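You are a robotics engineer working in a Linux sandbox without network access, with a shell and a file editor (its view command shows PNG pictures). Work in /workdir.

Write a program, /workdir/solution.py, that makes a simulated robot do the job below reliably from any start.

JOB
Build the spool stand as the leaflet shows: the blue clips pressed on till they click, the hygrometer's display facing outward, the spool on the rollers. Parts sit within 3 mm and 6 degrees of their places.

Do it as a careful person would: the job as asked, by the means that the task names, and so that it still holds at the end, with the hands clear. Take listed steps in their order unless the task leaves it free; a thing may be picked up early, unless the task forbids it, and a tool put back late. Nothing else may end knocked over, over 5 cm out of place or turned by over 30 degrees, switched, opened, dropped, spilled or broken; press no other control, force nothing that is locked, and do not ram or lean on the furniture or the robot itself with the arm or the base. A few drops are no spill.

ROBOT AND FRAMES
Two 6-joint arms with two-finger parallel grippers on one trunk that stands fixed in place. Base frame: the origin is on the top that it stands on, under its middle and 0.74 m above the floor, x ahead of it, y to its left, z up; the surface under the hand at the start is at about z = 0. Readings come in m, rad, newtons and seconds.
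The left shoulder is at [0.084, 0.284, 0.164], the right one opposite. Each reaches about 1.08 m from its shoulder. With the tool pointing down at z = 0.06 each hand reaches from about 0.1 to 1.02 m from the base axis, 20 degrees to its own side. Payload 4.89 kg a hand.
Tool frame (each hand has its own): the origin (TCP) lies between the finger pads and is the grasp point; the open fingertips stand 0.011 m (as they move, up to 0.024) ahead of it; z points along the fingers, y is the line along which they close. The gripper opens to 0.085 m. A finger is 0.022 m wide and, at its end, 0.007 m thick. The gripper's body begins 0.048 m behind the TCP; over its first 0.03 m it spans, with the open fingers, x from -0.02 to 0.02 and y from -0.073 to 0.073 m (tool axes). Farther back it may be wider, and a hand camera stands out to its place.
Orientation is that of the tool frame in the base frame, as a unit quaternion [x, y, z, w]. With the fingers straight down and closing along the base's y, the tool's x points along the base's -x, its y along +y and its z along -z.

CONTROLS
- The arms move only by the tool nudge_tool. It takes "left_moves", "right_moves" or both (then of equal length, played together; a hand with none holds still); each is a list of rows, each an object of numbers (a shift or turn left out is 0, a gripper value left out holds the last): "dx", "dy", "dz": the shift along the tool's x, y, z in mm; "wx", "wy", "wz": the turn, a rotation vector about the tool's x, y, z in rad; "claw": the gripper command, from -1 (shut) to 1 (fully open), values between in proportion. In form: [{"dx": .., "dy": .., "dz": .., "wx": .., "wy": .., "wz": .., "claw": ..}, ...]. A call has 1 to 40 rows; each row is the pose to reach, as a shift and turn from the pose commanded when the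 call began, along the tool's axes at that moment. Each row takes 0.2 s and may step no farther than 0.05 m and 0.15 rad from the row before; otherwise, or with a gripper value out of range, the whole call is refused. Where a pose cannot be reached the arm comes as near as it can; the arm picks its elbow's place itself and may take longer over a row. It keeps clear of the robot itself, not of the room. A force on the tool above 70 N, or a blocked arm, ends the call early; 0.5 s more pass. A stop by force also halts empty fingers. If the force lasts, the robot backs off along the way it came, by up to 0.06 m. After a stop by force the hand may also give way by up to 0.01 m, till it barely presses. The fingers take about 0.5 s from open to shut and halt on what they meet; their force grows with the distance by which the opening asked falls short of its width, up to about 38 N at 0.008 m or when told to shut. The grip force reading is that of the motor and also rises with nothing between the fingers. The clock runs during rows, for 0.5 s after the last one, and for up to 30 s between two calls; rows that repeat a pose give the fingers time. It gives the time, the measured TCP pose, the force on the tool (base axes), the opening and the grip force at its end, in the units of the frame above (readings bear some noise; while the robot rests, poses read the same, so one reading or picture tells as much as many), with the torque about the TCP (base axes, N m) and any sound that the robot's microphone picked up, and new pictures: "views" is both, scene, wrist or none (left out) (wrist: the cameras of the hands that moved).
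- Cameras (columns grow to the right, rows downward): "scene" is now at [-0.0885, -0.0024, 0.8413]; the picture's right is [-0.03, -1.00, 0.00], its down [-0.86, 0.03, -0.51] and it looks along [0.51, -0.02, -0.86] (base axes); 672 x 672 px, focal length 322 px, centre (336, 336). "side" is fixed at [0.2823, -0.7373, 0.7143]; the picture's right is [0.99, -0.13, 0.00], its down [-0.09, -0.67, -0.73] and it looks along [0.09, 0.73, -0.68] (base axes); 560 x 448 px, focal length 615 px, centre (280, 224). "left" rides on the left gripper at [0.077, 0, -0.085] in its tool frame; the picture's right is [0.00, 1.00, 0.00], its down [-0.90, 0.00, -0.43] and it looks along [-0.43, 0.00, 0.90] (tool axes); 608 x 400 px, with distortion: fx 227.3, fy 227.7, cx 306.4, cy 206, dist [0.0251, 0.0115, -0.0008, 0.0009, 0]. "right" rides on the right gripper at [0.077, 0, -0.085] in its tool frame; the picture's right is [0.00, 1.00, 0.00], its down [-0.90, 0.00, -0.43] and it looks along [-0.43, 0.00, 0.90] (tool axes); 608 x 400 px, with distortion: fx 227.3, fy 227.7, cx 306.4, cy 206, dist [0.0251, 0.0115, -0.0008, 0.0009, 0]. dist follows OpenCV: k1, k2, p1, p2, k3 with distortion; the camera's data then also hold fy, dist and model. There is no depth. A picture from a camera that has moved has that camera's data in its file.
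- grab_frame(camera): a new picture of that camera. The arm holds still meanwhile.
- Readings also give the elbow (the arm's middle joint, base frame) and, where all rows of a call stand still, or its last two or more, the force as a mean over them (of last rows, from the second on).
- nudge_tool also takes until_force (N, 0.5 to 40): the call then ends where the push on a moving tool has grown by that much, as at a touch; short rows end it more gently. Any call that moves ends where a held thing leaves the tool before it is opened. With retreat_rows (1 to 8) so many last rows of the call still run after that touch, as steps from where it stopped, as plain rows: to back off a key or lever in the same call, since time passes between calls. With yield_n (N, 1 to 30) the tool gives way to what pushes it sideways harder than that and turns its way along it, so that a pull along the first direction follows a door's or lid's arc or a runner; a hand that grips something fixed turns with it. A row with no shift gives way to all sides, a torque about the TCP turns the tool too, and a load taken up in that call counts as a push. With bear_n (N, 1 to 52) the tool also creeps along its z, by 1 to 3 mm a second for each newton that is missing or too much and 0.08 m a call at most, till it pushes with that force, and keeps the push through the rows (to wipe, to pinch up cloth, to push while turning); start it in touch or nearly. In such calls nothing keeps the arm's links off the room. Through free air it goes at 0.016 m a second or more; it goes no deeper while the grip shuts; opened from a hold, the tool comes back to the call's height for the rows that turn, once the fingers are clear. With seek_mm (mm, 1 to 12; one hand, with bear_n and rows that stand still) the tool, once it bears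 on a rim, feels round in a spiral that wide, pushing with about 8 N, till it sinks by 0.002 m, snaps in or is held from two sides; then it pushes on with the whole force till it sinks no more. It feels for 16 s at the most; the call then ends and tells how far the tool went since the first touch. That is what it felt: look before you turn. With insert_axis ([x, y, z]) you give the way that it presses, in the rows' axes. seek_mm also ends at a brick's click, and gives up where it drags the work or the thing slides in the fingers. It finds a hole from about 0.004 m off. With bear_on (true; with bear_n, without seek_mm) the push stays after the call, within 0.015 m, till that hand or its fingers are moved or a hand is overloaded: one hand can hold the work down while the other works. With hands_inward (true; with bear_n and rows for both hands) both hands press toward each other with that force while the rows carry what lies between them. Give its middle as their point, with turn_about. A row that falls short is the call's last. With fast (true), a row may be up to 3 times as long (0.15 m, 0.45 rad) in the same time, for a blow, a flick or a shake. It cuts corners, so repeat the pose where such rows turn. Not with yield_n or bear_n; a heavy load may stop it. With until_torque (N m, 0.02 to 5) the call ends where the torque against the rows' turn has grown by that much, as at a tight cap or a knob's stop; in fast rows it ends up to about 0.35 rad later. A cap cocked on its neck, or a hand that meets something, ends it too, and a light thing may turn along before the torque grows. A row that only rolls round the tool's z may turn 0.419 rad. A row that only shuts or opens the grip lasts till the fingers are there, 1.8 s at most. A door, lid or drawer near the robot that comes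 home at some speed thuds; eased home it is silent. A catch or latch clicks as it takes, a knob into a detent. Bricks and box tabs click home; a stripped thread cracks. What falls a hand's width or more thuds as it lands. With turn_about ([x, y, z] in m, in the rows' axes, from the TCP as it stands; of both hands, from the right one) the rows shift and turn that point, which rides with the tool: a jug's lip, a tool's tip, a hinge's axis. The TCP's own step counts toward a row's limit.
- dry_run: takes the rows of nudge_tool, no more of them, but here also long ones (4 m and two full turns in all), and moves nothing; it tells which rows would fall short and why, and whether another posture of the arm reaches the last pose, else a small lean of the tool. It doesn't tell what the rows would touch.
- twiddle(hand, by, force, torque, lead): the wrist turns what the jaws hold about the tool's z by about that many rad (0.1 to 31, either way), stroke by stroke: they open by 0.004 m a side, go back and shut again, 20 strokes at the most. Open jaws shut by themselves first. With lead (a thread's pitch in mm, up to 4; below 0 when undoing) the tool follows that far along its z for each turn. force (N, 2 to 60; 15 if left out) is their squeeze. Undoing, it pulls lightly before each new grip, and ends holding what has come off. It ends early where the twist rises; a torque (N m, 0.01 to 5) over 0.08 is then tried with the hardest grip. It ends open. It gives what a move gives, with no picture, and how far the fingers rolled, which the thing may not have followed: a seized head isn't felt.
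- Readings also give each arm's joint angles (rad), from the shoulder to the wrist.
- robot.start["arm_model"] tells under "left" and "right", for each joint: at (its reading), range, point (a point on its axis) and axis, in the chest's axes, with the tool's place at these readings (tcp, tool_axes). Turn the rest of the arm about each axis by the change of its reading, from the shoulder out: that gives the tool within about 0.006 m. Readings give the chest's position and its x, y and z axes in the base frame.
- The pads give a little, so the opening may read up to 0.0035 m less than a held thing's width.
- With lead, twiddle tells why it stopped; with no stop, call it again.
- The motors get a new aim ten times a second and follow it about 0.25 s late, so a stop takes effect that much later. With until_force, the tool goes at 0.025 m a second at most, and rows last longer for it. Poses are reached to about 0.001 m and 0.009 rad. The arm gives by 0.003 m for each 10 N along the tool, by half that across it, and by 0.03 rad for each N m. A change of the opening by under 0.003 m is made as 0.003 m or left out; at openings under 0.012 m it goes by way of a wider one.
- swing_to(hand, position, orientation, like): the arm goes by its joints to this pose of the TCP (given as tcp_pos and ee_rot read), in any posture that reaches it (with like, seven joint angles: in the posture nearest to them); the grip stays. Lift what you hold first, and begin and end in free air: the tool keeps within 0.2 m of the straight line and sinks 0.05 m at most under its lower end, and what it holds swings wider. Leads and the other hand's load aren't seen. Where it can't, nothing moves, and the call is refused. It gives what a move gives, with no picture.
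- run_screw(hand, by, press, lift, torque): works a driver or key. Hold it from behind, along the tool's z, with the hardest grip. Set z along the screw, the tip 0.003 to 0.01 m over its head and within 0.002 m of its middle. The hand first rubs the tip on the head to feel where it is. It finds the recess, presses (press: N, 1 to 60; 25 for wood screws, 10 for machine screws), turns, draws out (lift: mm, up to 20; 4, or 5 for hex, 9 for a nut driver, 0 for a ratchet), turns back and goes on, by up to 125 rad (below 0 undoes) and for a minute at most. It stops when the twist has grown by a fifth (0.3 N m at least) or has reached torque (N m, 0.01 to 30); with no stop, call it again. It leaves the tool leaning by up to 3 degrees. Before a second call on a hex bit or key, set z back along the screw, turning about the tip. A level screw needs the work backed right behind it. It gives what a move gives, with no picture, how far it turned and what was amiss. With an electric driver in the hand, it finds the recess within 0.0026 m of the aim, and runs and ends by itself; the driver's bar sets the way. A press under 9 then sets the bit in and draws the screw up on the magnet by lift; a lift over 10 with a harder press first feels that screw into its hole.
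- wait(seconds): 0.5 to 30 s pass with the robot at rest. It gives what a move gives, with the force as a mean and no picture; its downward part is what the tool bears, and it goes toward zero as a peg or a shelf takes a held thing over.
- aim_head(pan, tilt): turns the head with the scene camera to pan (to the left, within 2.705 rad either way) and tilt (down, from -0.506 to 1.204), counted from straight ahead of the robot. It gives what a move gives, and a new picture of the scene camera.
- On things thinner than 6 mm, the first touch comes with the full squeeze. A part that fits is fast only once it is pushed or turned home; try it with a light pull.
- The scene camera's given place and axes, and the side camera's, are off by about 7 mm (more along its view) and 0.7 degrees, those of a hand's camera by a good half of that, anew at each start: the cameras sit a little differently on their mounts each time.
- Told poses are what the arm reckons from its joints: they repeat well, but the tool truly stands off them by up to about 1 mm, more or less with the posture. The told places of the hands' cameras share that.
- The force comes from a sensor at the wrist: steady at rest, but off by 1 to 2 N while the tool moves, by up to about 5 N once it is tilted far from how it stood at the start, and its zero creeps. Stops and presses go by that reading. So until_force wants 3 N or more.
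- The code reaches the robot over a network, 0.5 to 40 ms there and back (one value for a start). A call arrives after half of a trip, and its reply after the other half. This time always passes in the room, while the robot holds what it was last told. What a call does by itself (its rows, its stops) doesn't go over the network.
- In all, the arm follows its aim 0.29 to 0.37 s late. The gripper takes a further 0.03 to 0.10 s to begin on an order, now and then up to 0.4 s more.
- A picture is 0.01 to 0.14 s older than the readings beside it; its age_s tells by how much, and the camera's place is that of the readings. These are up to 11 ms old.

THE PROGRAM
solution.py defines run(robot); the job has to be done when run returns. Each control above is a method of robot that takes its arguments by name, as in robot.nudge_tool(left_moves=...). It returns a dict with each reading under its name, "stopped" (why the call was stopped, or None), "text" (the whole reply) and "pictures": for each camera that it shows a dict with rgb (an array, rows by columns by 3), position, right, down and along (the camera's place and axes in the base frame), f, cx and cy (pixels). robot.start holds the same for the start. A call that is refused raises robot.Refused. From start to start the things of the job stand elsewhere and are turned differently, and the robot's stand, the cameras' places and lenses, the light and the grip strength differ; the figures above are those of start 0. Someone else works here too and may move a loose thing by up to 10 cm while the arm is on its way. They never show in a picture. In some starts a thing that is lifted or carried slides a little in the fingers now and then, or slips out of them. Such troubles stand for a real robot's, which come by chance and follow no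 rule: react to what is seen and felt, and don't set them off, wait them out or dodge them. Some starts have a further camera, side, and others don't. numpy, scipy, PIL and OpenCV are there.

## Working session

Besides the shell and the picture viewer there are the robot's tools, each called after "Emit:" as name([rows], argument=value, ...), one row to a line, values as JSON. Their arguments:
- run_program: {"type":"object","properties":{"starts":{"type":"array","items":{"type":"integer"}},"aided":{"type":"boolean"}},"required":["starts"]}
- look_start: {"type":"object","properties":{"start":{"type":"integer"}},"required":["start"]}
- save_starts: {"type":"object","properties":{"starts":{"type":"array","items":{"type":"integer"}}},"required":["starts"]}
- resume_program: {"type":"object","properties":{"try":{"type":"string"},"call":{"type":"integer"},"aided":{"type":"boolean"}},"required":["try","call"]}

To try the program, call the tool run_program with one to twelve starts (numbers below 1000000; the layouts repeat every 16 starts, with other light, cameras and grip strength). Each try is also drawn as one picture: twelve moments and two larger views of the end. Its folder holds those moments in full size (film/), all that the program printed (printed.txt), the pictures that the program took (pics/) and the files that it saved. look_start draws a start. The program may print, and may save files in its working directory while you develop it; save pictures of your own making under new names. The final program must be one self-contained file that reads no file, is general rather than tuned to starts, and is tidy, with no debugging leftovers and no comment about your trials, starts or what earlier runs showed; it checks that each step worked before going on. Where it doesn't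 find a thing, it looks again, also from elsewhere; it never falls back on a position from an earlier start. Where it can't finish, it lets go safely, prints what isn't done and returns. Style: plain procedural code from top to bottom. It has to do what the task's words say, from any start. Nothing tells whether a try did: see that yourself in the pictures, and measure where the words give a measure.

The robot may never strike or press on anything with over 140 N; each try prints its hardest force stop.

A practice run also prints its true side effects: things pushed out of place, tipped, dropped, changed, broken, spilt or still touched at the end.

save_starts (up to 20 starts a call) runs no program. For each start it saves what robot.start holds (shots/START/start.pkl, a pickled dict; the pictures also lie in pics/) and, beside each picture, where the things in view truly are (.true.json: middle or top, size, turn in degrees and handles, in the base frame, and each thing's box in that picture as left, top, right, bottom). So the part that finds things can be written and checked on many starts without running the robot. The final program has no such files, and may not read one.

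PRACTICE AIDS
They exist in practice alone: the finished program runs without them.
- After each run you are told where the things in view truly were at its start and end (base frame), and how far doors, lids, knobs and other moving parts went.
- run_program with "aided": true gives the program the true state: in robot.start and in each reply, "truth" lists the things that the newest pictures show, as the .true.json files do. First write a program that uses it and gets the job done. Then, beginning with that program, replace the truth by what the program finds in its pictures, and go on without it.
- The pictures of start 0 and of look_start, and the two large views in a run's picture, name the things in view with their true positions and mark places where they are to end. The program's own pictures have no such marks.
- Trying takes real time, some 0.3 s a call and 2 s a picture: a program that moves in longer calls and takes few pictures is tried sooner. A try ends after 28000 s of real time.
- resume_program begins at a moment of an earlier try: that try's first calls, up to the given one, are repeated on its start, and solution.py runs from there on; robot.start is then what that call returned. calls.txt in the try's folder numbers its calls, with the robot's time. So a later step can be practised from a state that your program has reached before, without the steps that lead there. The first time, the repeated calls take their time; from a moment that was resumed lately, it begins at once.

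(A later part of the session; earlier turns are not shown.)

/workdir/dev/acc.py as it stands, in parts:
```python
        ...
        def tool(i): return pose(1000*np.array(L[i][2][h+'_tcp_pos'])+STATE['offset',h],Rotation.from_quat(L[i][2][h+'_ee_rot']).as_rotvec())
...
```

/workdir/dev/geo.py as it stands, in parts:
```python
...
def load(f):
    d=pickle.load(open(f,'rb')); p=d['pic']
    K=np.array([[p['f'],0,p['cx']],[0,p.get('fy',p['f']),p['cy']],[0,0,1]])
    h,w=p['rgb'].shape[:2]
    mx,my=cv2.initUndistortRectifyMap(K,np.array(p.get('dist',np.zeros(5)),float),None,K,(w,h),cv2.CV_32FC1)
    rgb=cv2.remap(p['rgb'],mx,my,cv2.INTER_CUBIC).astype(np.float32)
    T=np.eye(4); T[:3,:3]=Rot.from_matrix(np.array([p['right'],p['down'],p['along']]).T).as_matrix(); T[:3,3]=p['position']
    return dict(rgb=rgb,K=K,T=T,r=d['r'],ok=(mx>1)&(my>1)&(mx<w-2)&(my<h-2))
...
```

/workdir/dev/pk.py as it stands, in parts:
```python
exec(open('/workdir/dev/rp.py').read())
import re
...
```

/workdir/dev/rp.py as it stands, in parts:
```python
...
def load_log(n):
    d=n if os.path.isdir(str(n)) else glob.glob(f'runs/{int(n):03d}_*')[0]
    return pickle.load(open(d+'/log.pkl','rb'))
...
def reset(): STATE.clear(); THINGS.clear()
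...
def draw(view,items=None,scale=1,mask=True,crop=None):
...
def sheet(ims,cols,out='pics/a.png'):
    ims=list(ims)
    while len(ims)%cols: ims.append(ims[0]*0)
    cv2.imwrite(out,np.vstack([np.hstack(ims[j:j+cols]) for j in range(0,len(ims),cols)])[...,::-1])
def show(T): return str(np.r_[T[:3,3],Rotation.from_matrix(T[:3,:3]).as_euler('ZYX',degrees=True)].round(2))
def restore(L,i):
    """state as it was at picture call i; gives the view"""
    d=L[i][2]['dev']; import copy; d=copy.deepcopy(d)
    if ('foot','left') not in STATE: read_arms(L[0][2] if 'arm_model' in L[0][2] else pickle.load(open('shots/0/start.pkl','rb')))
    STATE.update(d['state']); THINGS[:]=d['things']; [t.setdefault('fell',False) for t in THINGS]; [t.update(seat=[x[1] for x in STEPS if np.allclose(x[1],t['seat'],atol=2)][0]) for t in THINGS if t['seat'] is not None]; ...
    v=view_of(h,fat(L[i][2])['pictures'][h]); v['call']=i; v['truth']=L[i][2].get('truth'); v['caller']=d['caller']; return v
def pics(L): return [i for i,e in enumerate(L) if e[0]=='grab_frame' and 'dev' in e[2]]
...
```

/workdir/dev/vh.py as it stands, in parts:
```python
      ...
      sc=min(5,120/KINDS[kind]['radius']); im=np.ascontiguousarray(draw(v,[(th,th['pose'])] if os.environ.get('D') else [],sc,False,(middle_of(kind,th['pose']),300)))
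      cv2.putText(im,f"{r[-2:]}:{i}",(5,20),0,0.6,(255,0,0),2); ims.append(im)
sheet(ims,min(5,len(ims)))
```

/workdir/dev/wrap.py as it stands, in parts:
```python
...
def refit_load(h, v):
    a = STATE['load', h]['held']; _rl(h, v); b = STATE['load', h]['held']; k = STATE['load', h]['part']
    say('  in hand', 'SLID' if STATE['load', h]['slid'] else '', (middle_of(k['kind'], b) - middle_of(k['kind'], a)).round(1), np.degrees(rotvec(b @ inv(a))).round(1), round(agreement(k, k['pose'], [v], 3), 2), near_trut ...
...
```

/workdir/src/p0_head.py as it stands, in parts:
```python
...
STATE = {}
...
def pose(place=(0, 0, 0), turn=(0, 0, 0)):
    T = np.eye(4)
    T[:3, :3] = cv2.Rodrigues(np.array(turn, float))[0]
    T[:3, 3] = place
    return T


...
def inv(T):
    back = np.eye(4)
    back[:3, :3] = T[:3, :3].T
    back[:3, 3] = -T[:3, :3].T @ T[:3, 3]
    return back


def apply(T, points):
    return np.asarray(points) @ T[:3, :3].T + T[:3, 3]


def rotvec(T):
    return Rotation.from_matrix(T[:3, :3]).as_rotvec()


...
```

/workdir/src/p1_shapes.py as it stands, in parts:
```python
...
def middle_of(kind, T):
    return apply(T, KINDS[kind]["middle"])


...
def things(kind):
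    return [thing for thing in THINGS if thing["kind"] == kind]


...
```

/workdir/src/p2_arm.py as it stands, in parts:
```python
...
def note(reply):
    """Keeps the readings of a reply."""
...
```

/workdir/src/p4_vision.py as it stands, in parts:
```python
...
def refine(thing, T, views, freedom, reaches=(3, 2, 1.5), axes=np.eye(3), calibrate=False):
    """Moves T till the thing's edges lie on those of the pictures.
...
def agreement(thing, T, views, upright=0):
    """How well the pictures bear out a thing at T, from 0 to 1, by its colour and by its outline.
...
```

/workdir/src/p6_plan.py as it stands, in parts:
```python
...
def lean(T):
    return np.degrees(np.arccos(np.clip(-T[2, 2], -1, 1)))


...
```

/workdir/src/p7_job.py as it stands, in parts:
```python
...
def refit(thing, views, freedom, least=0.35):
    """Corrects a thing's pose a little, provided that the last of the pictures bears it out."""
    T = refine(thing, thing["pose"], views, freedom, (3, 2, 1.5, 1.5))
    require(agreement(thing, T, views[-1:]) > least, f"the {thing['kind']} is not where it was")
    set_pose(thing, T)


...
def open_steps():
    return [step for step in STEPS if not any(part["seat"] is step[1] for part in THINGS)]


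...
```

View /workdir/pics/a.png

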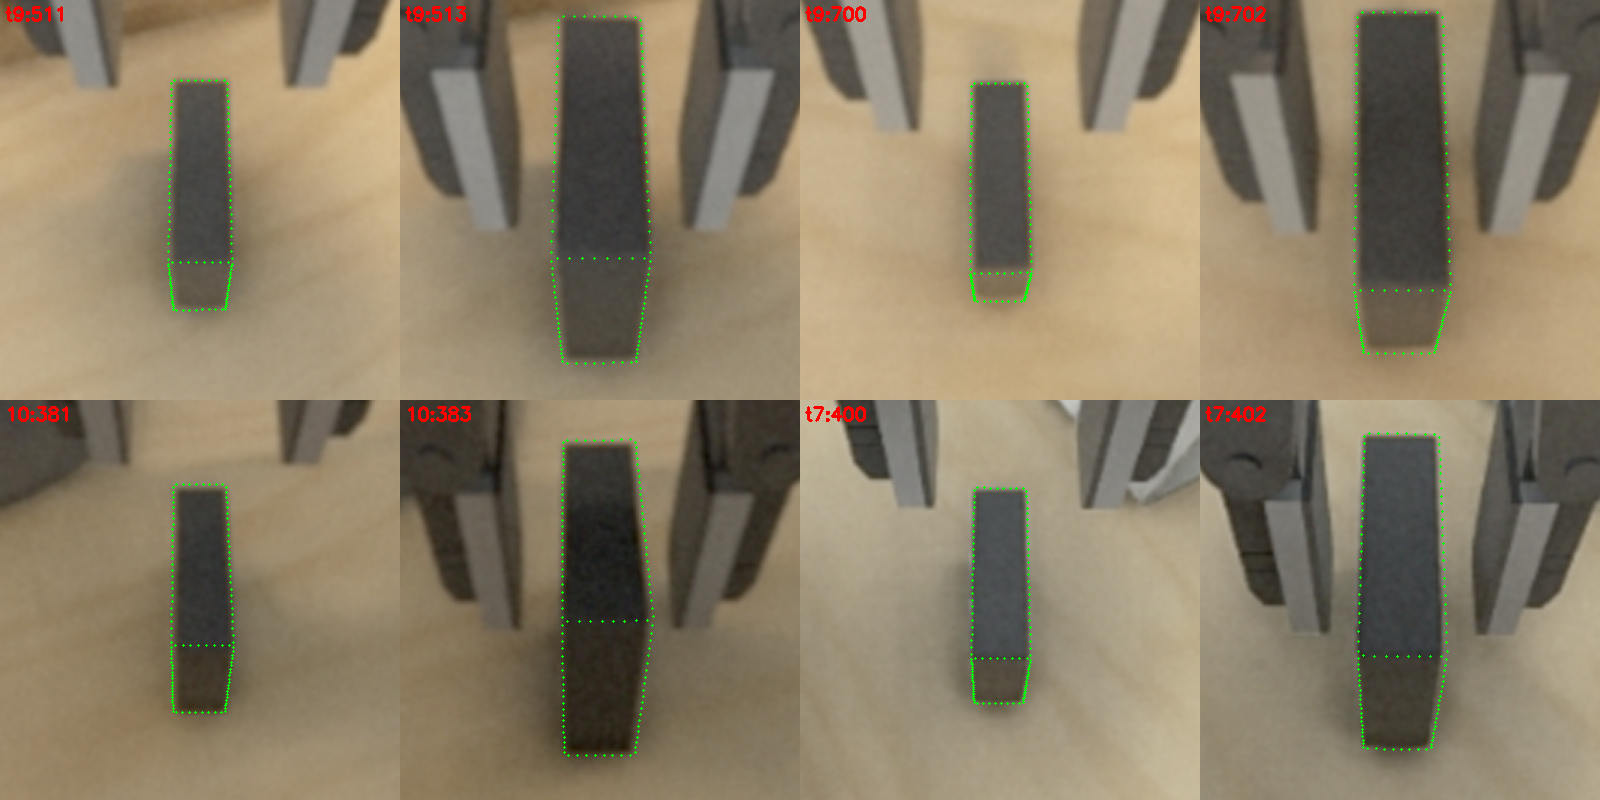

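```bash
cd /workdir && grep -n "calib" runs/020_start9/dev.txt runs/020_start10/dev.txt; sed -n '165,360p' runs/020_start9/dev.txt | grep -v "lower\|best"; echo; sed -n '147,168p' runs/020_start10/dev.txt | grep -v "lower\|best"; grep "refit base" runs/020_start9/dev.txt | head -12
```

```text
runs/020_start9/dev.txt:4:59 calib right True [ 1.37 -1.13  8.62] [ 0.27 -0.46  0.18] [-0.01  0.07 -1.03] [380.2 -45.6   0.  145.9   0.    0. ]
runs/020_start9/dev.txt:5:85 calib left True [-0.22  1.26 -0.24] [ 0.02 -0.31 -0.12] [-0.31 -0.59  0.23] [380.2 -45.5   0.  145.9   0.    0. ]
runs/020_start10/dev.txt:4:59 calib right True [0.11 0.3  2.1 ] [-0.19 -0.36  0.26] [ 0.06  0.03 -0.67] [ 269.6 -110.     0.  -168.3   -0.    -0. ]
runs/020_start10/dev.txt:5:84 calib left True [ 4.31 -2.74 -2.47] [-0.22  0.45  0.  ] [-0.65  0.42  0.01] [ 269.7 -110.     0.  -168.    -0.    -0. ]
513   refit hygrometer [ 347.7 -295.2   -0.   -32.2   -0.     0. ] 0.8 err [-0.3 -1.2 -0. ] y-32.0 t0
515   picked gap 14.1
519   in hand  [-0.1 -0.1  0. ] [-0.  0. -0.] 0.43 err [-1.6 -0.3 -0.2] y146.0 t0
519   refit base [380.4 -46.    0.  145.9   0.    0. ] 0.69 err [-0.6 -1.  -0.3] y146.0 t0
538   in hand  [-0.1 -0.1  0. ] [-0.  0. -0.] 0.42 err [-1.2 -0.1  0.1] y146.0 t0
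538   refit base [380.4 -46.1   0.  145.8   0.    0. ] 0.7 err [-0.6 -1.1 -0.3] y146.0 t0
557   in hand  [-0.1 -0.2  0. ] [ 0.  0. -0.] 0.41 err [-1.9 -0.2 -0.2] y146.0 t0
557   refit base [380.2 -46.    0.  145.8   0.    0. ] 0.67 err [-0.8 -1.  -0.3] y146.0 t0
576   in hand  [-0.2  0.1 -0. ] [-0.  0.  0.] 0.4 err [-2.1  0.   0.4] y146.0 t0
576   refit base [380.4 -46.1   0.  145.8   0.    0. ] 0.67 err [-0.6 -1.1 -0.3] y146.0 t0
592 TROUBLE the hygrometer does not go into its place 0.67
599 inspect base [380.5 -45.9  -0.  146.1   0.    0. ] err [-0.5 -0.9 -0.3] y146.0 t0
603   in hand  [-0.1  0.2 -0. ] [-0.  0.  0.] 0.38 err [-1.4 -0.2 -0.5] y146.0 t0
603   refit base [380.4 -46.2  -0.  145.8   0.    0. ] 0.72 err [-0.6 -1.2 -0.3] y146.0 t0
622   in hand  [-0.1  0.1 -0. ] [-0.  0.  0.] 0.39 err [-1.4  0.6 -0.2] y146.0 t0
622   refit base [380.3 -46.2  -0.  145.8   0.    0. ] 0.69 err [-0.7 -1.2 -0.3] y146.0 t0
641   in hand  [-0.1 -0.   0. ] [-0. -0. -0.] 0.38 err [-2.4  0.7 -0. ] y146.0 t1
641   refit base [380.5 -46.3  -0.  145.8   0.    0. ] 0.69 err [-0.5 -1.3 -0.3] y146.0 t0
660   in hand  [-0.1 -0.2 -0. ] [ 0.  0. -0.] 0.37 err [-2.   1.  -0.4] y146.0 t1
660   refit base [380.4 -45.7  -0.  145.9   0.    0. ] 0.71 err [-0.6 -0.7 -0.3] y146.0 t0
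676 TROUBLE the hygrometer does not go into its place 0.71
683 inspect base [380.6 -45.8  -0.  146.    0.    0. ] err [-0.4 -0.8 -0.3] y146.0 t0
686   in hand  [-0.2  0.1 -0. ] [ 0. -0.  0.] 0.41 err [ 1.4 -0.7  1.9] y0.0 t0
696 inspect hygrometer [ 257.5 -179.6    0.    -0.5    0.    -0. ] err [-0.5 -0.6  0. ] y0.0 t0
696 plan hygrometer ('right', 0, 4, 14, 10)
700   refit hygrometer [ 257.8 -179.6    0.    -0.6    0.    -0. ] 0.82 err [-0.2 -0.6  0. ] y0.0 t0
702   refit hygrometer [ 258.8 -179.6    0.     0.1   -0.    -0. ] 0.87 err [ 0.8 -0.6  0. ] y0.0 t0
704   picked gap 14.1
708   in hand  [-0.2 -0.2 -0. ] [ 0.  0. -0.] 0.43 err [-1.6  0.3 -0.2] y146.0 t0
708   refit base [380.3 -45.9  -0.  145.9   0.    0. ] 0.68 err [-0.7 -0.9 -0.3] y146.0 t0
727   in hand  [-0.2 -0.1 -0. ] [ 0.  0. -0.] 0.45 err [-1.4  0.3  0.5] y146.0 t0
727   refit base [380.3 -45.7  -0.  145.9   0.    0. ] 0.67 err [-0.7 -0.7 -0.3] y146.0 t0
746   in hand  [-0.2  0.1 -0. ] [-0.  0.  0.] 0.42 err [-2.4  0.2 -0.3] y146.0 t0
746   refit base [380.1 -45.7  -0.  145.9   0.    0. ] 0.7 err [-0.9 -0.7 -0.3] y146.0 t0
765   in hand  [-0.2  0.  -0. ] [-0.  0. -0.] 0.42 err [-2.2  0.5 -0.2] y146.0 t0
765   refit base [380.1 -45.9  -0.  145.8   0.    0. ] 0.68 err [-0.9 -0.9 -0.3] y146.0 t0
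781 TROUBLE the hygrometer does not go into its place 0.68
788 inspect base [380.6 -46.1  -0.  146.    0.   -0. ] err [-0.4 -1.1 -0.3] y146.0 t0
792   in hand  [-0.1  0.  -0. ] [-0.  0.  0.] 0.41 err [-2.   0.7 -0.2] y146.0 t0
792   refit base [380.2 -46.1  -0.  146.    0.    0. ] 0.69 err [-0.8 -1.1 -0.3] y146.0 t0
811   in hand  [-0.1  0.1 -0. ] [-0.  0.  0.] 0.42 err [-2.2  0.5  0.4] y146.0 t0
811   refit base [380.1 -46.2  -0.  145.9   0.    0. ] 0.72 err [-0.9 -1.2 -0.3] y146.0 t0
830   in hand  [ 0.1 -0.3  0. ] [ 0.  0. -0.] 0.42 err [-2.6  0.6 -0.1] y146.0 t0
830   refit base [380.4 -46.1  -0.  145.9   0.    0. ] 0.7 err [-0.6 -1.1 -0.3] y146.0 t0
849   in hand  [ 0.  -0.1  0. ] [-0.  0. -0.] 0.42 err [-2.1  0.5 -0.4] y146.0 t0
849   refit base [380.3 -46.1  -0.  145.9   0.    0. ] 0.69 err [-0.7 -1.1 -0.3] y146.0 t0
865 TROUBLE the hygrometer does not go into its place 0.69
872 inspect base [380.5 -46.1  -0.  146.1   0.   -0. ] err [-0.5 -1.1 -0.3] y146.0 t0
875   in hand  [0.  0.2 0.1] [-0. -0.  0.] 0.57 err [ 1.2 -0.8 -0.3] y0.0 t0
885 inspect hygrometer [ 258.6 -179.6   -0.    -0.6   -0.     0. ] err [-0.4 -0.6 -0. ] y0.0 t0
885 plan hygrometer ('right', 0, 4, 14, 0)
888   refit hygrometer [ 258.6 -179.5   -0.    -0.5   -0.     0. ] 0.82 err [-0.4 -0.5 -0. ] y0.0 t0
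890   refit hygrometer [ 258.  -179.7   -0.    -0.    -0.     0. ] 0.84 err [-1.  -0.7 -0. ] y0.0 t0
892   picked gap 14.1
897   in hand  [-0.1 -0.   0. ] [-0.  0. -0.] 0.67 err [-0.2 -1.2 -0.1] y146.0 t0
897   refit base [380.5 -46.3  -0.  146.    0.   -0. ] 0.73 err [-0.5 -1.3 -0.3] y146.0 t0
907   seated hygrometer True 0.84 err [-0.2 -1.6 -0. ] y146.0 t0
913 inspect eye [ 230.  -381.3    5.1 -145.2    0.     0. ] err [-0.  -0.3 -0.9] y-54.0 t0

383   refit hygrometer [ 198.7 -364.2   -0.   160.9    0.     0. ] 0.79 err [-1.3  0.8 -0. ] y161.0 t0
385   picked gap 14.1
388   in hand  [-0.  -0.   0.1] [ 0.   0.1 -0. ] 0.67 err [-1.1  0.1  0.2] y-168.0 t0
388   refit base [ 269.3 -109.     0.  -168.4   -0.    -0. ] 0.69 err [ 0.3  0.  -0.3] y-168.0 t0
407   in hand  [ 0.  -0.   0.1] [ 0.  0. -0.] 0.7 err [-1.  -0.2  0.1] y-168.0 t0
407   refit base [ 269.2 -109.     0.  -168.4   -0.    -0. ] 0.74 err [ 0.2  0.  -0.3] y-168.0 t0
432   seated hygrometer True 0.81 err [0.  0.1 0. ] y-168.0 t0
133   refit base [380.1 -45.1   0.  146.    0.    0. ] 0.92 err [ 0.1 -0.1 -0.3] y146.0 t0
156   refit base [380.  -45.6   0.  145.9   0.    0. ] 0.78 err [ 0.  -0.6 -0.3] y146.0 t0
179   refit base [380.  -46.    0.  145.7   0.    0. ] 0.85 err [-0.  -1.  -0.3] y146.0 t0
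200   refit base [379.9 -45.6   0.  146.    0.    0. ] 0.78 err [-0.1 -0.6 -0.3] y146.0 t0
222   refit base [380.5 -45.5   0.  145.8   0.    0. ] 0.89 err [ 0.5 -0.5 -0.3] y146.0 t0
348   refit base [381.4 -44.9   0.  145.8   0.    0. ] 0.8 err [ 1.4  0.1 -0.3] y146.0 t0
383   refit base [379.6 -45.6   0.  145.9   0.    0. ] 0.83 err [-0.4 -0.6 -0.3] y146.0 t0
459   refit base [380.1 -45.7   0.  145.8   0.    0. ] 0.79 err [ 0.1 -0.7 -0.3] y146.0 t0
496   refit base [380.7 -45.1   0.  145.9   0.    0. ] 0.74 err [ 0.7 -0.1 -0.3] y146.0 t0
519   refit base [380.4 -46.    0.  145.9   0.    0. ] 0.69 err [-0.6 -1.  -0.3] y146.0 t0
538   refit base [380.4 -46.1   0.  145.8   0.    0. ] 0.7 err [-0.6 -1.1 -0.3] y146.0 t0
557   refit base [380.2 -46.    0.  145.8   0.    0. ] 0.67 err [-0.8 -1.  -0.3] y146.0 t0
```

```bash
cd /workdir && cat > dev/hy.py <<'E'
exec(open('/workdir/dev/rp.py').read())
import warnings; warnings.simplefilter('ignore')
ims=[]
for r,cs in (('020_start9',(513,519,702,708,890,897)),('020_start10',(383,388))):
    L=load_log('runs/'+r)
    for i in cs:
        reset(); restore(L,pics(L)[0]); v=restore(L,i); th=things('hygrometer')[0]
        im=np.ascontiguousarray(draw(v,[(th,th['pose'])],3,False,(middle_of('hygrometer',th['pose']),400)))
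        im=(255*(im/255.)**0.6).astype(np.uint8)
        print(i, show(inv(STATE['tool',v['hand']])@th['pose']))
        cv2.putText(im,f"{r[-2:]}:{i}",(5,20),0,0.6,(255,0,0),2); ims.append(im)
sheet(ims,4)
E
python3 dev/hy.py
```

```text
513 [   0.05    0.19   43.97 -179.89   -0.22  179.94]
519 [  -0.92    0.     44.07  180.      0.19 -180.  ]
702 [  -4.53   -0.28   43.32  179.9     9.87 -179.96]
708 [ -5.48   0.    43.16 180.     9.87 180.  ]
890 [  -0.05   -0.08   44.17    0.19   -0.12 -179.89]
897 [  -0.63   -0.     44.27   -0.     -0.11 -180.  ]
383 [   4.56   -0.43   43.68  179.63   -9.8  -179.73]
388 [   4.15    0.     43.65 -180.     -9.79 -180.  ]
```

View /workdir/pics/a.png

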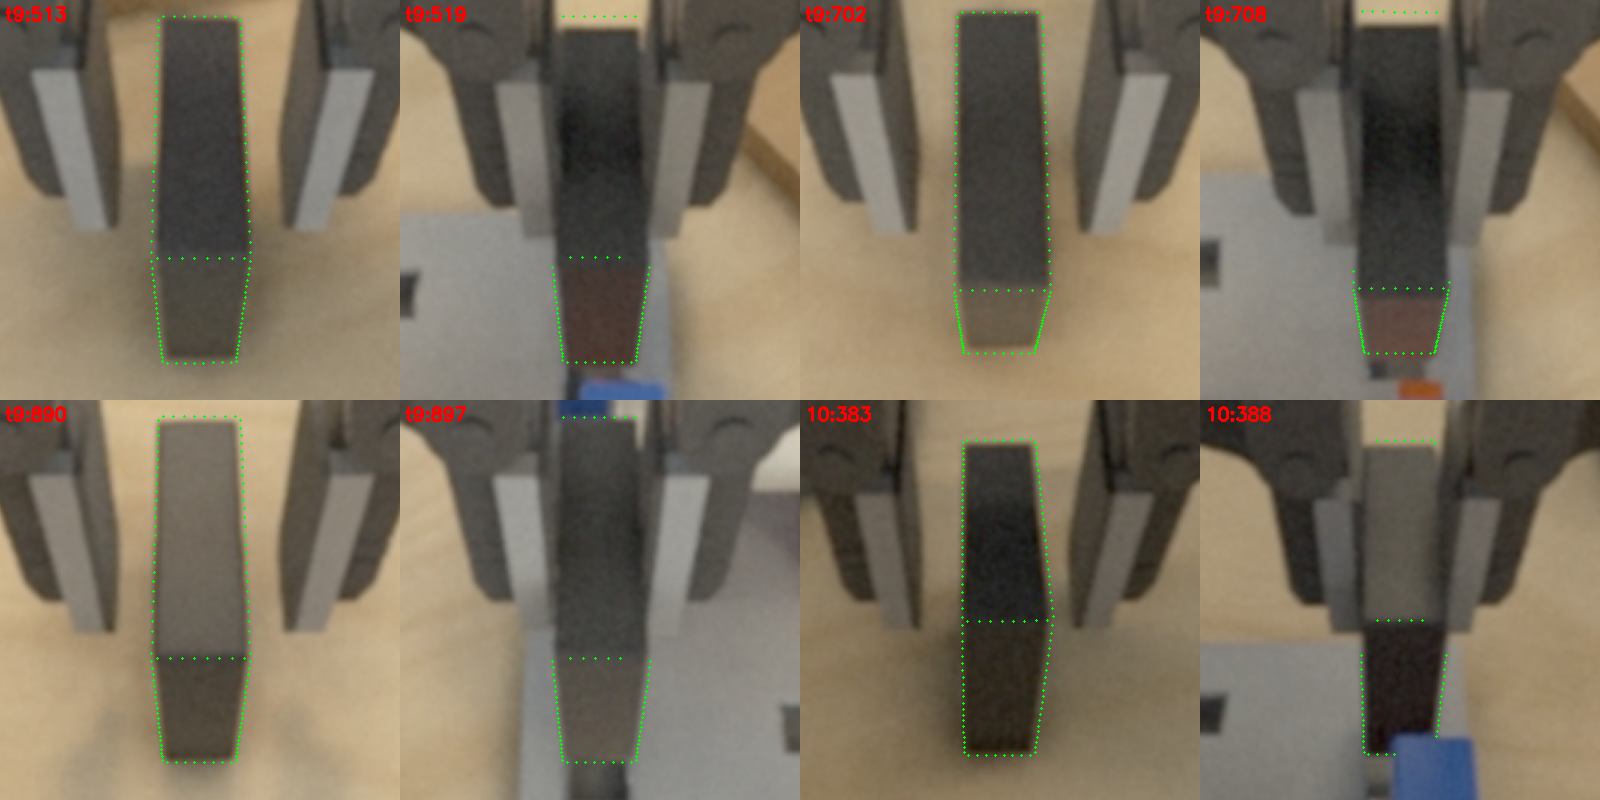

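```bash
cd /workdir && cat dev/acc.py | head -50; cat > dev/pp.py <<'E'
exec(open('/workdir/dev/rp.py').read())
import warnings; warnings.simplefilter('ignore')
R=[]
for d in sys.argv[1:]:
    L=load_log(d); lines=[l.split() for l in open(d+'/dev.txt')]; last=None; P=pics(L)
    for w in lines:
        if w[1]=='picked': pk=int(w[0])
        if w[1]=='lower' and w[2]=='3.5': last=int(w[0])
        if w[1]=='seated' and w[3]=='True' and w[2] not in('roller','spool') and last and last>pk:
            k=w[2]; a=[j for j in P if j<pk][-1]; b=[j for j in P if j<last][-1]; b0=[j for j in P if j>pk][0]
            reset(); restore(L,P[0]); va=restore(L,a); h=va['hand']; pre=STATE['tool',h]
            note(L[a+1][2]); post=STATE['tool',h]
            v=restore(L,b); load=STATE['load',h]
            if load is None or load['slid']: continue
            held0=L[b0][2]['dev']['state']['load',h]['held']
            base=things('base')[0]; refit(base,[v],(1,1,.01,.01,.01,.5),0)
            part=load['part']; refit_load(h,v); held1=load['held']
            ag=agreement(part,part['pose'],[v],3)
            seat=open_steps()[0][1]; note(L[last][2]); T=STATE['tool',h]
            home=base['pose']@seat
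            if lean(T)>20: continue
            e=lambda H:(inv(T)[:3,:3]@((home[:3,3]-(T@H)[:3,3])*[1,1,0]))[0]
            if k=='clip' and abs(T[:3,0]@home[:3,0])<.8: continue
            mv=(inv(pre)@post); dx=apply(mv,held0[:3,3])-held0[:3,3]
            R.append((e(held0),dx[0],e(held1),ag,dx[2])); print(d[-7:],k[:4],np.round(R[-1],2),np.degrees(rotvec(mv)).round(2))
R=np.array(R); print(R.mean(0),R.std(0)); print(np.corrcoef(R.T)); print(np.polyfit(R[:,1],R[:,0],1))
E
python3 dev/pp.py runs/020_* runs/019_* runs/018_*
```

```text
exec(open('/workdir/dev/rp.py').read())
import warnings,copy; warnings.simplefilter('ignore')
def cases(runs):
  for r in runs:
    L=load_log(r); P=pics(L); C=[L[i][2]['dev']['caller'] for i in P]; txt=open(r+'/dev.txt').read().split('\n')
    lows=[(int(t.split()[0]),t.split()[3]) for t in txt if ' lower 3.5' in t]
    for k in range(4,len(P)-1):
        if C[k-2:k+1]!=['pick','pick','insert']: continue
        e=k
        while C[e+1]=='insert': e+=1
        ok=[i for i,hh in lows if P[k]<i<P[e+1] and hh!='None' and float(hh)<4.2]
        if not ok or any('SLID' in t and P[k]<=int(t.split()[0])<P[e+1] for t in txt if t): continue
        reset(); restore(L,P[0]); h=L[P[k]][1]['camera']
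        ins=[restore(L,i) for i in P[k-4:k-2] if L[i][1]['camera']==h and L[i][2]['dev']['caller']=='look_at']
        above=restore(L,P[k]); S_above=(copy.copy(STATE),list(THINGS)); kind=STATE['load',h]['part']['kind']; idx=[t is STATE['load',h]['part'] for t in THINGS].index(True)
        name,seat,entry=open_steps()[0]
        grasp=restore(L,P[k-1]); hover=restore(L,P[k-2]); S_pick=(copy.copy(STATE),list(THINGS))
        def tool(i): return pose(1000*np.array(L[i][2][h+'_tcp_pos'])+STATE['offset',h],Rotation.from_quat(L[i][2][h+'_ee_rot']).as_rotvec())
        yield dict(run=r[-7:],call=P[k],kind=kind,h=h,ins=ins,hover=hover,grasp=grasp,above=above,S_pick=S_pick,S_above=S_above,idx=idx,seat=seat,closed=tool(P[k-1]+1),done=tool(ok[0]),n=len([1 for i,_ in lows if P[k]<i<=ok[0]]))
def use(S): STATE.clear(); STATE.update(S[0]); THINGS[:]=S[1]
def residual(c,pick_fit,load_fit,base_fit):
    use(c['S_pick']); part=THINGS[c['idx']]; T=pick_fit(part,c); kind=c['kind']; h=c['h']
    held=inv(c['closed'])@T; use(c['S_above']); part=THINGS[c['idx']]; old=STATE['load',h]['held']
    g=min(KINDS[kind]['grips'],key=lambda g:-abs(old[1,:3]@g[0])); held=aligned(held,g[0],Y*np.sign(held[1,:3]@g[0]),g[2]); held=pose(-Y*apply(held,g[2]))@held
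    tool=STATE['tool',h]; held=inv(tool)@load_fit(part,tool@held,c,tool[:3,:3]); B=base_fit(things('base')[0],c)
    d=(c['done']@held)[:3,3]-(B@c['seat'])[:3,3]; x=unit(c['done'][:3,0]*[1,1,0]); y=np.cross(Z,x)
    return np.array([d@x,d@y,d[2]])
R4=(3,2,1.5,1.5)
def pick0(part,c,z=None):
    f=(2,2,z or (0.05 if floor_of(part['kind'],part['pose'])<0.5 else 0.7),.01,.01,2); T=refine(part,part['pose'],c['ins']+[c['hover']],f,R4); return refine(part,T,[c['hover'],c['grasp']],f,R4)
def pickz(part,c): return pick0(part,c,1)
def pick_all(part,c,z=None):
    f=(2,2,z or (0.05 if floor_of(part['kind'],part['pose'])<0.5 else 0.7),.01,.01,2); return refine(part,part['pose'],c['ins']+[c['hover'],c['grasp']],f,R4)
def pick_allz(part,c): return pick_all(part,c,1)
def pick_hov(part,c):
    f=(2,2,(0.05 if floor_of(part['kind'],part['pose'])<0.5 else 0.7),.01,.01,2); return refine(part,part['pose'],c['ins']+[c['hover']],f,R4)
def load0(part,T,c,ax): return refine(part,T,[c['above']],(.6,.4,.6,.2,.5,.2),(3,3,2,1.5),ax)
def loadn(part,T,c,ax): return T
def base0(b,c): return refine(b,b['pose'],[c['above']],(1,1,.01,.01,.01,.5),R4)
def basez(b,c): return refine(b,b['pose'],[c['above']],(1,1,1,.01,.01,.5),R4)
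def basen(b,c): return b['pose']
if __name__=='__main__':
    M=[m.split(',') for m in sys.argv[1].split(':')]; out={}
    for c in cases(sys.argv[2:]):
        if c['kind'] in('roller','spool'): continue
        out.setdefault(c['kind'],[]).append([residual(c,*[globals()[f] for f in m]) for m in M])
    pickle.dump(out,open('/tmp/acc.pkl','wb'))
    for j,m in enumerate(M):
        print(','.join(m).ljust(24),' | '.join(f"{k[:4]}{len(v)} x{np.mean(np.array(v)[:,j,0]):+.2f}~{np.std(np.array(v)[:,j,0]):.2f} y{np.sqrt(np.mean(np.array(v)[:,j,1]**2)):.2f} z{np.mean(np.array(v)[:,j,2]):+.1f}~{np.std(np.array(v)[:,j,2]):.1f}" for k,v in out.items()))
start10 fram [ 0.73 -0.    0.28  0.91  0.  ] [0. 0. 0.]
start10 fram [ 1.21  0.    0.6   0.95 -0.  ] [0. 0. 0.]
start10 pod [ 0.59  0.02  0.48  0.71 -0.1 ] [0. 0. 0.]
start10 hygr [ 1.11 -0.01  1.12  0.7   0.1 ] [-0.16  0.01 -0.55]
start10 eye [ 0.18 -0.09  0.11  0.81 -0.1 ] [0. 0. 0.]
start11 fram [-0.7   0.   -0.09  0.91  0.  ] [0. 0. 0.]
start11 fram [-0.4  -0.    0.16  0.93 -0.1 ] [0. 0. 0.]
start11 pod [ 0.1  -0.05  0.14  0.87 -0.2 ] [ 0.09 -0.07 -0.  ]
start11 hygr [0.34 0.   0.36 0.78 0.  ] [-0.    0.   -0.62]
start11 eye [-0.84 -0.02 -0.57  0.86 -0.1 ] [0. 0. 0.]
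_start6 fram [-0.32  0.   -0.05  0.93 -0.1 ] [ 0.16  0.   -0.  ]
_start6 fram [ 0.33  0.1   0.04  0.85 -0.1 ] [0. 0. 0.]
_start6 hygr [ 0.39 -0.09  0.27  0.63 -0.1 ] [ 0.01 -0.11 -0.  ]
_start6 eye [ 1.07 -0.    0.61  0.88 -0.1 ] [0. 0. 0.]
_start7 fram [-0.49 -0.04  0.12  0.94  0.1 ] [-0.08 -0.08 -0.08]
_start7 fram [-0.4   0.04  0.01  0.92  0.2 ] [-0.16  0.01  0.  ]
_start7 pod [-0.22 -0.   -0.22  0.95 -0.  ] [0. 0. 0.]
_start7 hygr [-0.22  0.   -0.12  0.81  0.  ] [0. 0. 0.]
_start7 eye [-0.68  0.1  -0.54  0.88 -0.02] [0. 0. 0.]
_start8 fram [-0.89 -0.   -0.82  0.88 -0.1 ] [0. 0. 0.]
_start8 fram [-0.16  0.    0.15  0.92 -0.1 ] [0. 0. 0.]
_start8 pod [ 0.03  0.04 -0.13  0.77 -0.2 ] [0. 0. 0.]
_start8 hygr [ 0.87 -0.    1.04  0.81 -0.1 ] [0. 0. 0.]
_start8 eye [-0.34 -0.09 -0.04  0.94 -0.2 ] [-0.08 -0.08  0.  ]
_start9 fram [ 0.33 -0.    0.07  0.75 -0.1 ] [0. 0. 0.]
_start9 fram [ 0.36 -0.    0.15  0.81 -0.1 ] [0. 0. 0.]
_start9 pod [ 0.38 -0.    0.1   0.9  -0.1 ] [0. 0. 0.]
_start9 hygr [-0.18  0.   -0.03  0.67 -0.1 ] [0. 0. 0.]
_start9 eye [ 0.15  0.    0.23  0.86 -0.1 ] [0. 0. 0.]
_start1 fram [-0.59  0.   -0.07  0.94 -0.  ] [-0.16  0.   -0.08]
_start1 fram [-0.88  0.06 -0.12  0.86  0.  ] [-0.08  0.08 -0.16]
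_start1 hygr [ 0.04 -0.    0.27  0.83 -0.1 ] [0. 0. 0.]
_start1 eye [-0.74 -0.05 -0.04  0.94  1.1 ] [0. 0. 0.]
_start2 fram [ 0.92  0.    0.15  0.87 -0.1 ] [-0.   -0.   -0.08]
_start2 fram [-1.31 -0.   -0.32  0.93 -0.1 ] [0. 0. 0.]
_start2 pod [ 0.06  0.01  0.04  0.92 -0.1 ] [-0.11  0.02 -0.  ]
_start2 eye [ 0.18  0.08  0.14  0.96 -0.11] [0. 0. 0.]
_start4 fram [ 0.63 -0.    0.51  0.9  -0.  ] [0. 0. 0.]
_start4 fram [-0.48  0.   -0.27  0.9   0.  ] [0. 0. 0.]
_start4 pod [ 0.27 -0.    0.02  0.97 -0.1 ] [0. 0. 0.]
_start4 hygr [-0.05  0.   -0.07  0.85 -0.1 ] [0. 0. 0.]
_start4 eye [ 0.67 -0.02  0.66  0.94 -0.1 ] [0. 0. 0.]
_start5 fram [-0.62 -0.06 -0.    0.91 -0.1 ] [-0.08 -0.08  0.  ]
_start5 fram [ 0.47 -0.    0.12  0.88 -0.1 ] [0. 0. 0.]
_start5 pod [ 0.11  0.14 -0.04  0.91 -0.1 ] [0. 0. 0.]
_start0 fram [-0.12 -0.2   0.01  0.92  0.8 ] [0. 0. 0.]
_start0 fram [0.16 0.   0.33 0.9  0.  ] [-0.    0.    0.16]
_start3 fram [ 0.34 -0.    0.33  0.92 -0.1 ] [0. 0. 0.]
_start3 fram [ 0.18 -0.1   0.17  0.92 -0.1 ] [0. 0. 0.]
_start3 pod [ 0.43 -0.02  0.37  0.97 -0.1 ] [-0.11 -0.03  0.  ]
_start3 hygr [-0.35  0.   -0.49  0.8   0.  ] [0. 0. 0.]
_start3 eye [-1.55 -0.41 -1.59  0.68  0.5 ] [0. 0. 0.]
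[ 0.   -0.01  0.07  0.87 -0.02] [0.6  0.08 0.42 0.08 0.22]
[[ 1.    0.27  0.83 -0.08 -0.29]
 [ 0.27  1.    0.35  0.24 -0.46]
 [ 0.83  0.35  1.    0.05 -0.21]
 [-0.08  0.24  0.05  1.    0.04]
 [-0.29 -0.46 -0.21  0.04  1.  ]]
[2.15 0.03]
```

```bash
cd /workdir && cp -r src src_020 && cat > dev/ih3.py <<'E'
exec(open('/workdir/dev/rp.py').read())
import warnings; warnings.simplefilter('ignore')
out=[]
for d in sys.argv[1:]:
    L=load_log(d); lines=[l.split() for l in open(d+'/dev.txt')]; P=pics(L)
    picks=[int(w[0]) for w in lines if w[1]=='picked']+[10**6]
    for pk,nx in zip(picks,picks[1:]):
        b=[j for j in P if pk<j<nx]
        if not b or L[b[0]][2]['dev']['caller'] not in('insert','set_down'): continue
        reset(); restore(L,P[0]); v=restore(L,b[0]); h=v['hand']; load=STATE['load',h]
        if not load: continue
        part=load['part']; k=part['kind']; tool=STATE['tool',h]
        hs=[(int(w[0]),float(w[3])) for w in lines if w[1]=='lower' and w[2]=='3.5' and pk<int(w[0])<nx and w[3]!='None']
        fits={}
        for aside,o in itertools.product((0,-1.5,1.5),(0,3,6,9,12)):
            T=refine(part,tool@pose((aside,0,o))@load['held'],[v],(0.6+o*lean(tool)/100,0.4,1.5 if o else 0.6,0.2,0.5,0.2),(3,3,2,1.5),tool[:3,:3])
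            H=inv(tool)@T; fits[aside,o]=(agreement(part,T,[v],3),middle_of(k,H)-middle_of(k,load['held']))
        # true shift from the final pose
        tr=None
        if v['caller']=='insert' and hs and hs[-1][1]<4.2:
            base=things('base')[0]; refit(base,[v],(1,1,.01,.01,.01,.5),0); seat=open_steps()[0][1]; note(L[hs[-1][0]][2]); T=STATE['tool',h]
            tr=inv(T)[:3,:3]@((base['pose']@seat)[:3,3]-(T@load['held'])[:3,3])
        out.append(dict(run=d[-7:],call=b[0],kind=k,caller=v['caller'],lean=lean(tool),fits=fits,true=tr,hs=[x[1] for x in hs]))
pickle.dump(out,open('/tmp/ih3.pkl','wb'))
E
time python3 dev/ih3.py runs/020_* runs/019_* runs/018_*
cat > dev/ih4.py <<'E'
import pickle,numpy as np
np.set_printoptions(precision=1,suppress=True,linewidth=200)
D=pickle.load(open('/tmp/ih3.pkl','rb'))
import collections; S=collections.defaultdict(list)
for c in D:
    f=c['fits']; k0=f[0,0]; b=max(f,key=lambda k:f[k][0]); S[c['kind']].append(k0[0])
    if f[b][0]-k0[0]>0.05 or (c['true'] is not None and c['kind']!='clip' and abs(c['true'][2])>1.7):
        print(c['run'],c['call'],c['kind'][:4],c['caller'][:3],round(c['lean']),f"kept {k0[0]:.2f}",k0[1],'best',b,f"{f[b][0]:.2f}",f[b][1],'true',c['true'],c['hs'][:3])
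for k,v in S.items(): print(k,len(v),np.percentile(v,[0,10,50,90]).round(2).tolist())
E
python3 dev/ih4.py
```

```text
start10 324 clip ins 52 kept 0.70 [0.7 0.1 0.6] best (1.5, 6) 0.76 [-2.2  0.1  5.2] true [ 1.7 -0.2  2.1] [1.7]
start10 388 hygr ins 10 kept 0.67 [-0.  -0.   0.1] best (0, 3) 0.92 [-0.7 -0.   1.9] true [ 1.2  0.1 -0.3] [9.7, 9.5, 8.9]
start11 300 clip set 10 kept 0.66 [0.7 0.1 0.5] best (0, 6) 0.93 [-1.4  0.1  4.3] true None [2.0]
start11 350 pod ins 0 kept 0.87 [-0.1  0.3  0.3] best (0, 3) 0.94 [-0.5  0.4  1.1] true [ 0.1  0.3 -0.2] [-0.5]
start11 376 hygr ins 0 kept 0.78 [-0.   0.2  0.2] best (0, 3) 0.85 [-0.5  0.2  1.1] true [ 0.3  0.2 -0.1] [9.0, -0.2]
_start6 153 fram ins 0 kept 0.85 [ 0.4 -0.   0.2] best (0, 6) 0.93 [-0.4 -0.3  4.2] true [0.3 0.3 3.9] [12.2, 3.7]
_start6 302 clip ins 52 kept 0.56 [-0.2 -0.  -0.2] best (-1.5, 0) 0.73 [-1.1 -0.   0.3] true [ 1.3  0.3 -0.3] [1.3]
_start7 311 clip ins 52 kept 0.72 [0.7 0.  0.5] best (-1.5, 3) 0.77 [-0.9 -0.   3.1] true [2.1 1.  2. ] [7.3, 5.7, 6.1]
_start7 349 clip ins 52 kept 0.56 [0.8 0.2 0.6] best (1.5, 0) 0.63 [1.5 0.1 0. ] true [2.4 0.3 1.9] [5.9, 2.0]
_start8 321 clip set 0 kept 0.87 [-0.3 -0.3 -0.2] best (-1.5, 3) 0.93 [-1.7 -0.3  2.1] true None [0.1]
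_start8 454 clip ins 38 kept 0.39 [ 0.6 -0.1  0.4] best (0, 3) 0.46 [-0.5 -0.1  2.9] true [1.4 0.  2.1] [6.3, 5.7, 1.7]
_start8 493 clip set 0 kept 0.82 [ 0.6 -0.1  0.5] best (-1.5, 3) 0.95 [-1.3 -0.2  3.8] true None [2.3]
_start8 521 clip ins 52 kept 0.71 [ 1.3 -0.2  0.8] best (1.5, 3) 0.76 [ 0.7 -0.2  2.2] true [ 2.6 -0.5  1.4] [1.3]
_start8 578 hygr ins 10 kept 0.74 [-0.3 -0.2 -0.1] best (-1.5, 0) 0.80 [-1.3 -0.3  0.1] true [-108.6  -42.    -5. ] [13.0, 3.2]
_start8 615 hygr ins 0 kept 0.38 [-0.1 -0.4 -0. ] best (0, 9) 0.81 [-0.3 -0.4  8.1] true [ 0.8 -0.5  6.3] [9.1, -1.2]
_start8 646 eye ins 20 kept 0.72 [ 0.   0.1 -0.1] best (0, 0) 0.72 [ 0.   0.1 -0.1] true [ -70.4 -154.9  -47.8] [8.9, 9.2, 9.0]
_start9 133 fram ins 0 kept 0.75 [ 0.3 -0.1  0.1] best (0, 9) 0.91 [ 0.1 -0.1  7.5] true [0.3 0.2 3. ] [3.0]
_start9 156 fram ins 0 kept 0.81 [ 0.2 -0.2 -0.1] best (0, 6) 0.91 [ 0.  -0.2  4.3] true [ 0.4 -0.3 -0.2] [-0.1]
_start9 256 clip set 0 kept 0.88 [-0.4  0.2 -0.1] best (-1.5, 3) 0.94 [-1.8  0.2  2. ] true None [0.3]
_start9 383 clip ins 52 kept 0.66 [0.5 0.  0.5] best (-1.5, 3) 0.74 [-1.   0.1  3.1] true [1.8 0.3 1.1] [1.4]
_start9 459 clip ins 30 kept 0.48 [ 0.5 -0.   0.5] best (-1.5, 6) 0.67 [-3.   0.1  5.6] true [ 1.5 -0.   3.3] [3.0]
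_start9 519 hygr ins 0 kept 0.43 [-0.1 -0.1  0. ] best (0, 3) 0.83 [-0.2 -0.1  2.5] true [-62.9 209.8  -3.6] [9.6, 10.1, 10.2]
_start9 708 hygr ins 10 kept 0.43 [-0.2 -0.2 -0. ] best (0, 3) 0.77 [-0.4 -0.2  2.6] true [-59.4 209.8 -16.8] [10.5, 10.2, 10.3]
_start9 1052 spoo ins 0 kept 0.51 [ 0.1 -0.1  0.6] best (0, 6) 0.84 [ 0.3 -0.1  2.9] true [0.5 1.1 2.9] [2.3]
_start1 315 clip ins 52 kept 0.72 [1.  0.1 0.7] best (1.5, 0) 0.79 [1.7 0.1 0.2] true [2.4 0.4 1.7] [1.8]
_start1 358 pod ins 20 kept 0.68 [-0.6  0.  -0. ] best (-1.5, 3) 0.79 [-1.5  0.   1.2] true [-0.2  0.2  0.3] [0.4]
_start1 407 eye ins 0 kept 0.91 [-0.4  0.1 -0.1] best (-1.5, 3) 0.96 [-1.7  0.1  1.7] true [-0.6  0.1  0.2] [10.4, 10.3, 9.4]
_start2 102 fram ins 0 kept 0.87 [0.8 0.1 0.4] best (0, 6) 0.94 [0.3 0.1 4.6] true [0.9 0.2 0.5] [0.1]
_start2 440 hygr set 52 kept 0.49 [-0.4  0.  -0.2] best (0, 3) 0.91 [-2.5 -0.   3.7] true None [-0.3]
_start2 595 hygr set 38 kept 0.52 [0.1 0.2 0. ] best (-1.5, 3) 0.83 [-3.5  0.4  2.9] true None [-1.8]
_start2 617 hygr ins 30 kept 0.68 [ 0.4 -0.   0.3] best (1.5, 3) 0.90 [ 0.  -0.   2.3] true [1.  0.3 0.5] [9.6, 0.5]
_start4 165 roll ins 0 kept 0.80 [-0.7 -0.2 -0.3] best (-1.5, 0) 0.87 [-1.4 -0.3  0.2] true [-0.8 -0.1 -0.5] [-0.2]
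_start4 372 hygr ins 0 kept 0.85 [0.  0.  0.2] best (-1.5, 3) 0.91 [-1.5  0.   2.3] true [-0.  -0.1 -0.1] [8.9, -0.3]
_start5 243 clip ins 52 kept 0.76 [ 1.  -0.1  0.6] best (1.5, 3) 0.85 [ 0.2 -0.1  2.4] true [ 1.9 -0.3  2. ] [1.5]
_start5 274 clip ins 52 kept 0.80 [ 0.5 -0.1  0.4] best (-1.5, 3) 0.89 [-0.9 -0.1  3.1] true [1.7 0.  1.6] [5.3, 1.6]
_start5 346 clip ins 52 kept 0.54 [0.  0.1 0.1] best (-1.5, 9) 0.69 [-4.3  0.   8.5] true [1.5 0.1 1.2] [1.9]
_start5 509 hygr set 59 kept 0.77 [-0.1 -0.1  0.1] best (0, 3) 0.89 [-1.5 -0.1  2. ] true None [-0.8]
_start0 279 roll ins 10 kept 0.82 [ 0.4 -0.5  0.3] best (1.5, 0) 0.88 [ 1.  -0.5 -0.1] true [ 0.1 -0.8 -0.1] [-0.3]
_start3 393 clip ins 52 kept 0.68 [1.  0.  0.6] best (1.5, 3) 0.77 [0.4 0.1 2.3] true [  96.7 -266.5    7.5] [0.5]
_start3 466 clip ins 45 kept 0.69 [0.7 0.2 0.5] best (-1.5, 9) 0.74 [-4.6  0.1  8.9] true None []
_start3 508 clip ins 45 kept 0.75 [ 0.3 -0.1  0.1] best (0, 6) 0.81 [-2.5  0.   5.9] true None []
_start3 625 eye ins 0 kept 0.68 [ 0.  -0.3 -0. ] best (1.5, 0) 0.77 [ 1.4 -0.2 -0.1] true [-2.6 -0.6 10.1] [2.2]
frame 24 [0.75, 0.85, 0.91, 0.94]
roller 25 [0.51, 0.71, 0.82, 0.91]
clip 60 [0.39, 0.59, 0.76, 0.92]
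pod 11 [0.68, 0.71, 0.91, 0.97]
hygrometer 18 [0.38, 0.43, 0.71, 0.88]
eye 11 [0.68, 0.72, 0.88, 0.94]
spool 10 [0.51, 0.79, 0.84, 0.89]
real	0m48.354s
user	0m48.861s
sys	0m0.399s
```

```bash
cd /workdir && cat > dev/ih4.py <<'E'
import pickle,numpy as np
np.set_printoptions(precision=1,suppress=True,linewidth=200)
D=pickle.load(open('/tmp/ih3.pkl','rb'))
for c in D:
    f=c['fits']
    if c['kind']=='hygrometer' and c['caller']=='insert':
        print(c['run'],c['call'],round(c['lean']),' '.join(f"{f[a,0][0]:.2f}{f[a,0][1][[0,2]]}" for a in (0,-1.5,1.5)),'true',c['true'],c['hs'][:3])
for bonus in (9,0.1,0.05,0.02):
  for kind in ('frame','roller','pod','hygrometer','eye'):
    E=[]
    for c in D:
        if c['kind']==kind and c['true'] is not None and np.abs(c['true']).max()<2.5:
            f=c['fits']; b=max((0,-1.5,1.5),key=lambda a:f[a,0][0]+bonus*(a==0)); E.append(f[b,0][1][0]-c['true'][0])
    print(bonus,kind,len(E),f"{np.mean(E):.2f} {np.std(E):.2f}",end=' | ')
  print()
E
python3 dev/ih4.py
```

```text
start10 388 10 0.67[-0.   0.1] 0.40[-1.5  0.1] 0.71[ 1.4 -0. ] true [ 1.2  0.1 -0.3] [9.7, 9.5, 8.9]
start11 376 0 0.78[-0.   0.2] 0.58[-1.2  0.2] 0.66[ 1.  -0.3] true [ 0.3  0.2 -0.1] [9.0, -0.2]
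_start6 494 0 0.63[0.1 0. ] 0.39[-1.4  0. ] 0.56[ 1.4 -0.1] true [ 0.4 -0.2  0.2] [9.4, 0.2]
_start7 407 0 0.81[-0.1 -0. ] 0.61[-1.2  0.2] 0.60[ 1.3 -0.1] true [-0.2 -0.5  0. ] [0.0]
_start8 578 10 0.74[-0.3 -0.1] 0.80[-1.3  0.1] 0.49[ 0.7 -0.4] true [-108.6  -42.    -5. ] [13.0, 3.2]
_start8 615 0 0.38[-0.1 -0. ] 0.40[-1.6  0. ] 0.54[1.8 0.2] true [ 0.8 -0.5  6.3] [9.1, -1.2]
_start9 519 0 0.43[-0.1  0. ] 0.37[-1.6 -0. ] 0.57[1.4 0.1] true [-62.9 209.8  -3.6] [9.6, 10.1, 10.2]
_start9 708 10 0.43[-0.2 -0. ] 0.41[-1.4  0. ] 0.58[1.4 0.1] true [-59.4 209.8 -16.8] [10.5, 10.2, 10.3]
_start9 897 0 0.67[-0.1  0. ] 0.51[-1.6  0.1] 0.42[ 1.3 -0.1] true [-0.2  0.   0. ] [0.0]
_start1 381 0 0.83[-0.2  0.1] 0.61[-1.4  0.1] 0.61[ 1.  -0.3] true [ 0.  -0.  -0.1] [9.0, -0.2]
_start2 617 30 0.68[0.4 0.3] 0.39[-1.5  0. ] 0.76[1.3 0. ] true [1.  0.3 0.5] [9.6, 0.5]
_start4 372 0 0.85[0.  0.2] 0.48[-1.5  0. ] 0.73[ 1.1 -0.2] true [-0.  -0.1 -0.1] [8.9, -0.3]
_start3 604 10 0.80[0.1 0. ] 0.69[-0.9  0.4] 0.69[ 1.  -0.3] true [-0.3 -0.6 -0.3] [-0.2]
9 frame 22 -0.07 0.30 | 9 roller 24 -0.09 0.28 | 9 pod 11 -0.12 0.23 | 9 hygrometer 9 -0.23 0.46 | 9 eye 9 -0.16 0.35 | 
0.1 frame 22 -0.07 0.30 | 0.1 roller 24 -0.09 0.28 | 0.1 pod 11 -0.12 0.23 | 0.1 hygrometer 9 -0.23 0.46 | 0.1 eye 9 -0.16 0.35 | 
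0.05 frame 22 -0.07 0.30 | 0.05 roller 24 -0.10 0.35 | 0.05 pod 11 -0.12 0.23 | 0.05 hygrometer 9 -0.13 0.46 | 0.05 eye 9 -0.16 0.35 | 
0.02 frame 22 -0.06 0.29 | 0.02 roller 24 -0.21 0.53 | 0.02 pod 11 -0.12 0.23 | 0.02 hygrometer 9 0.03 0.26 | 0.02 eye 9 -0.07 0.31 | 
```

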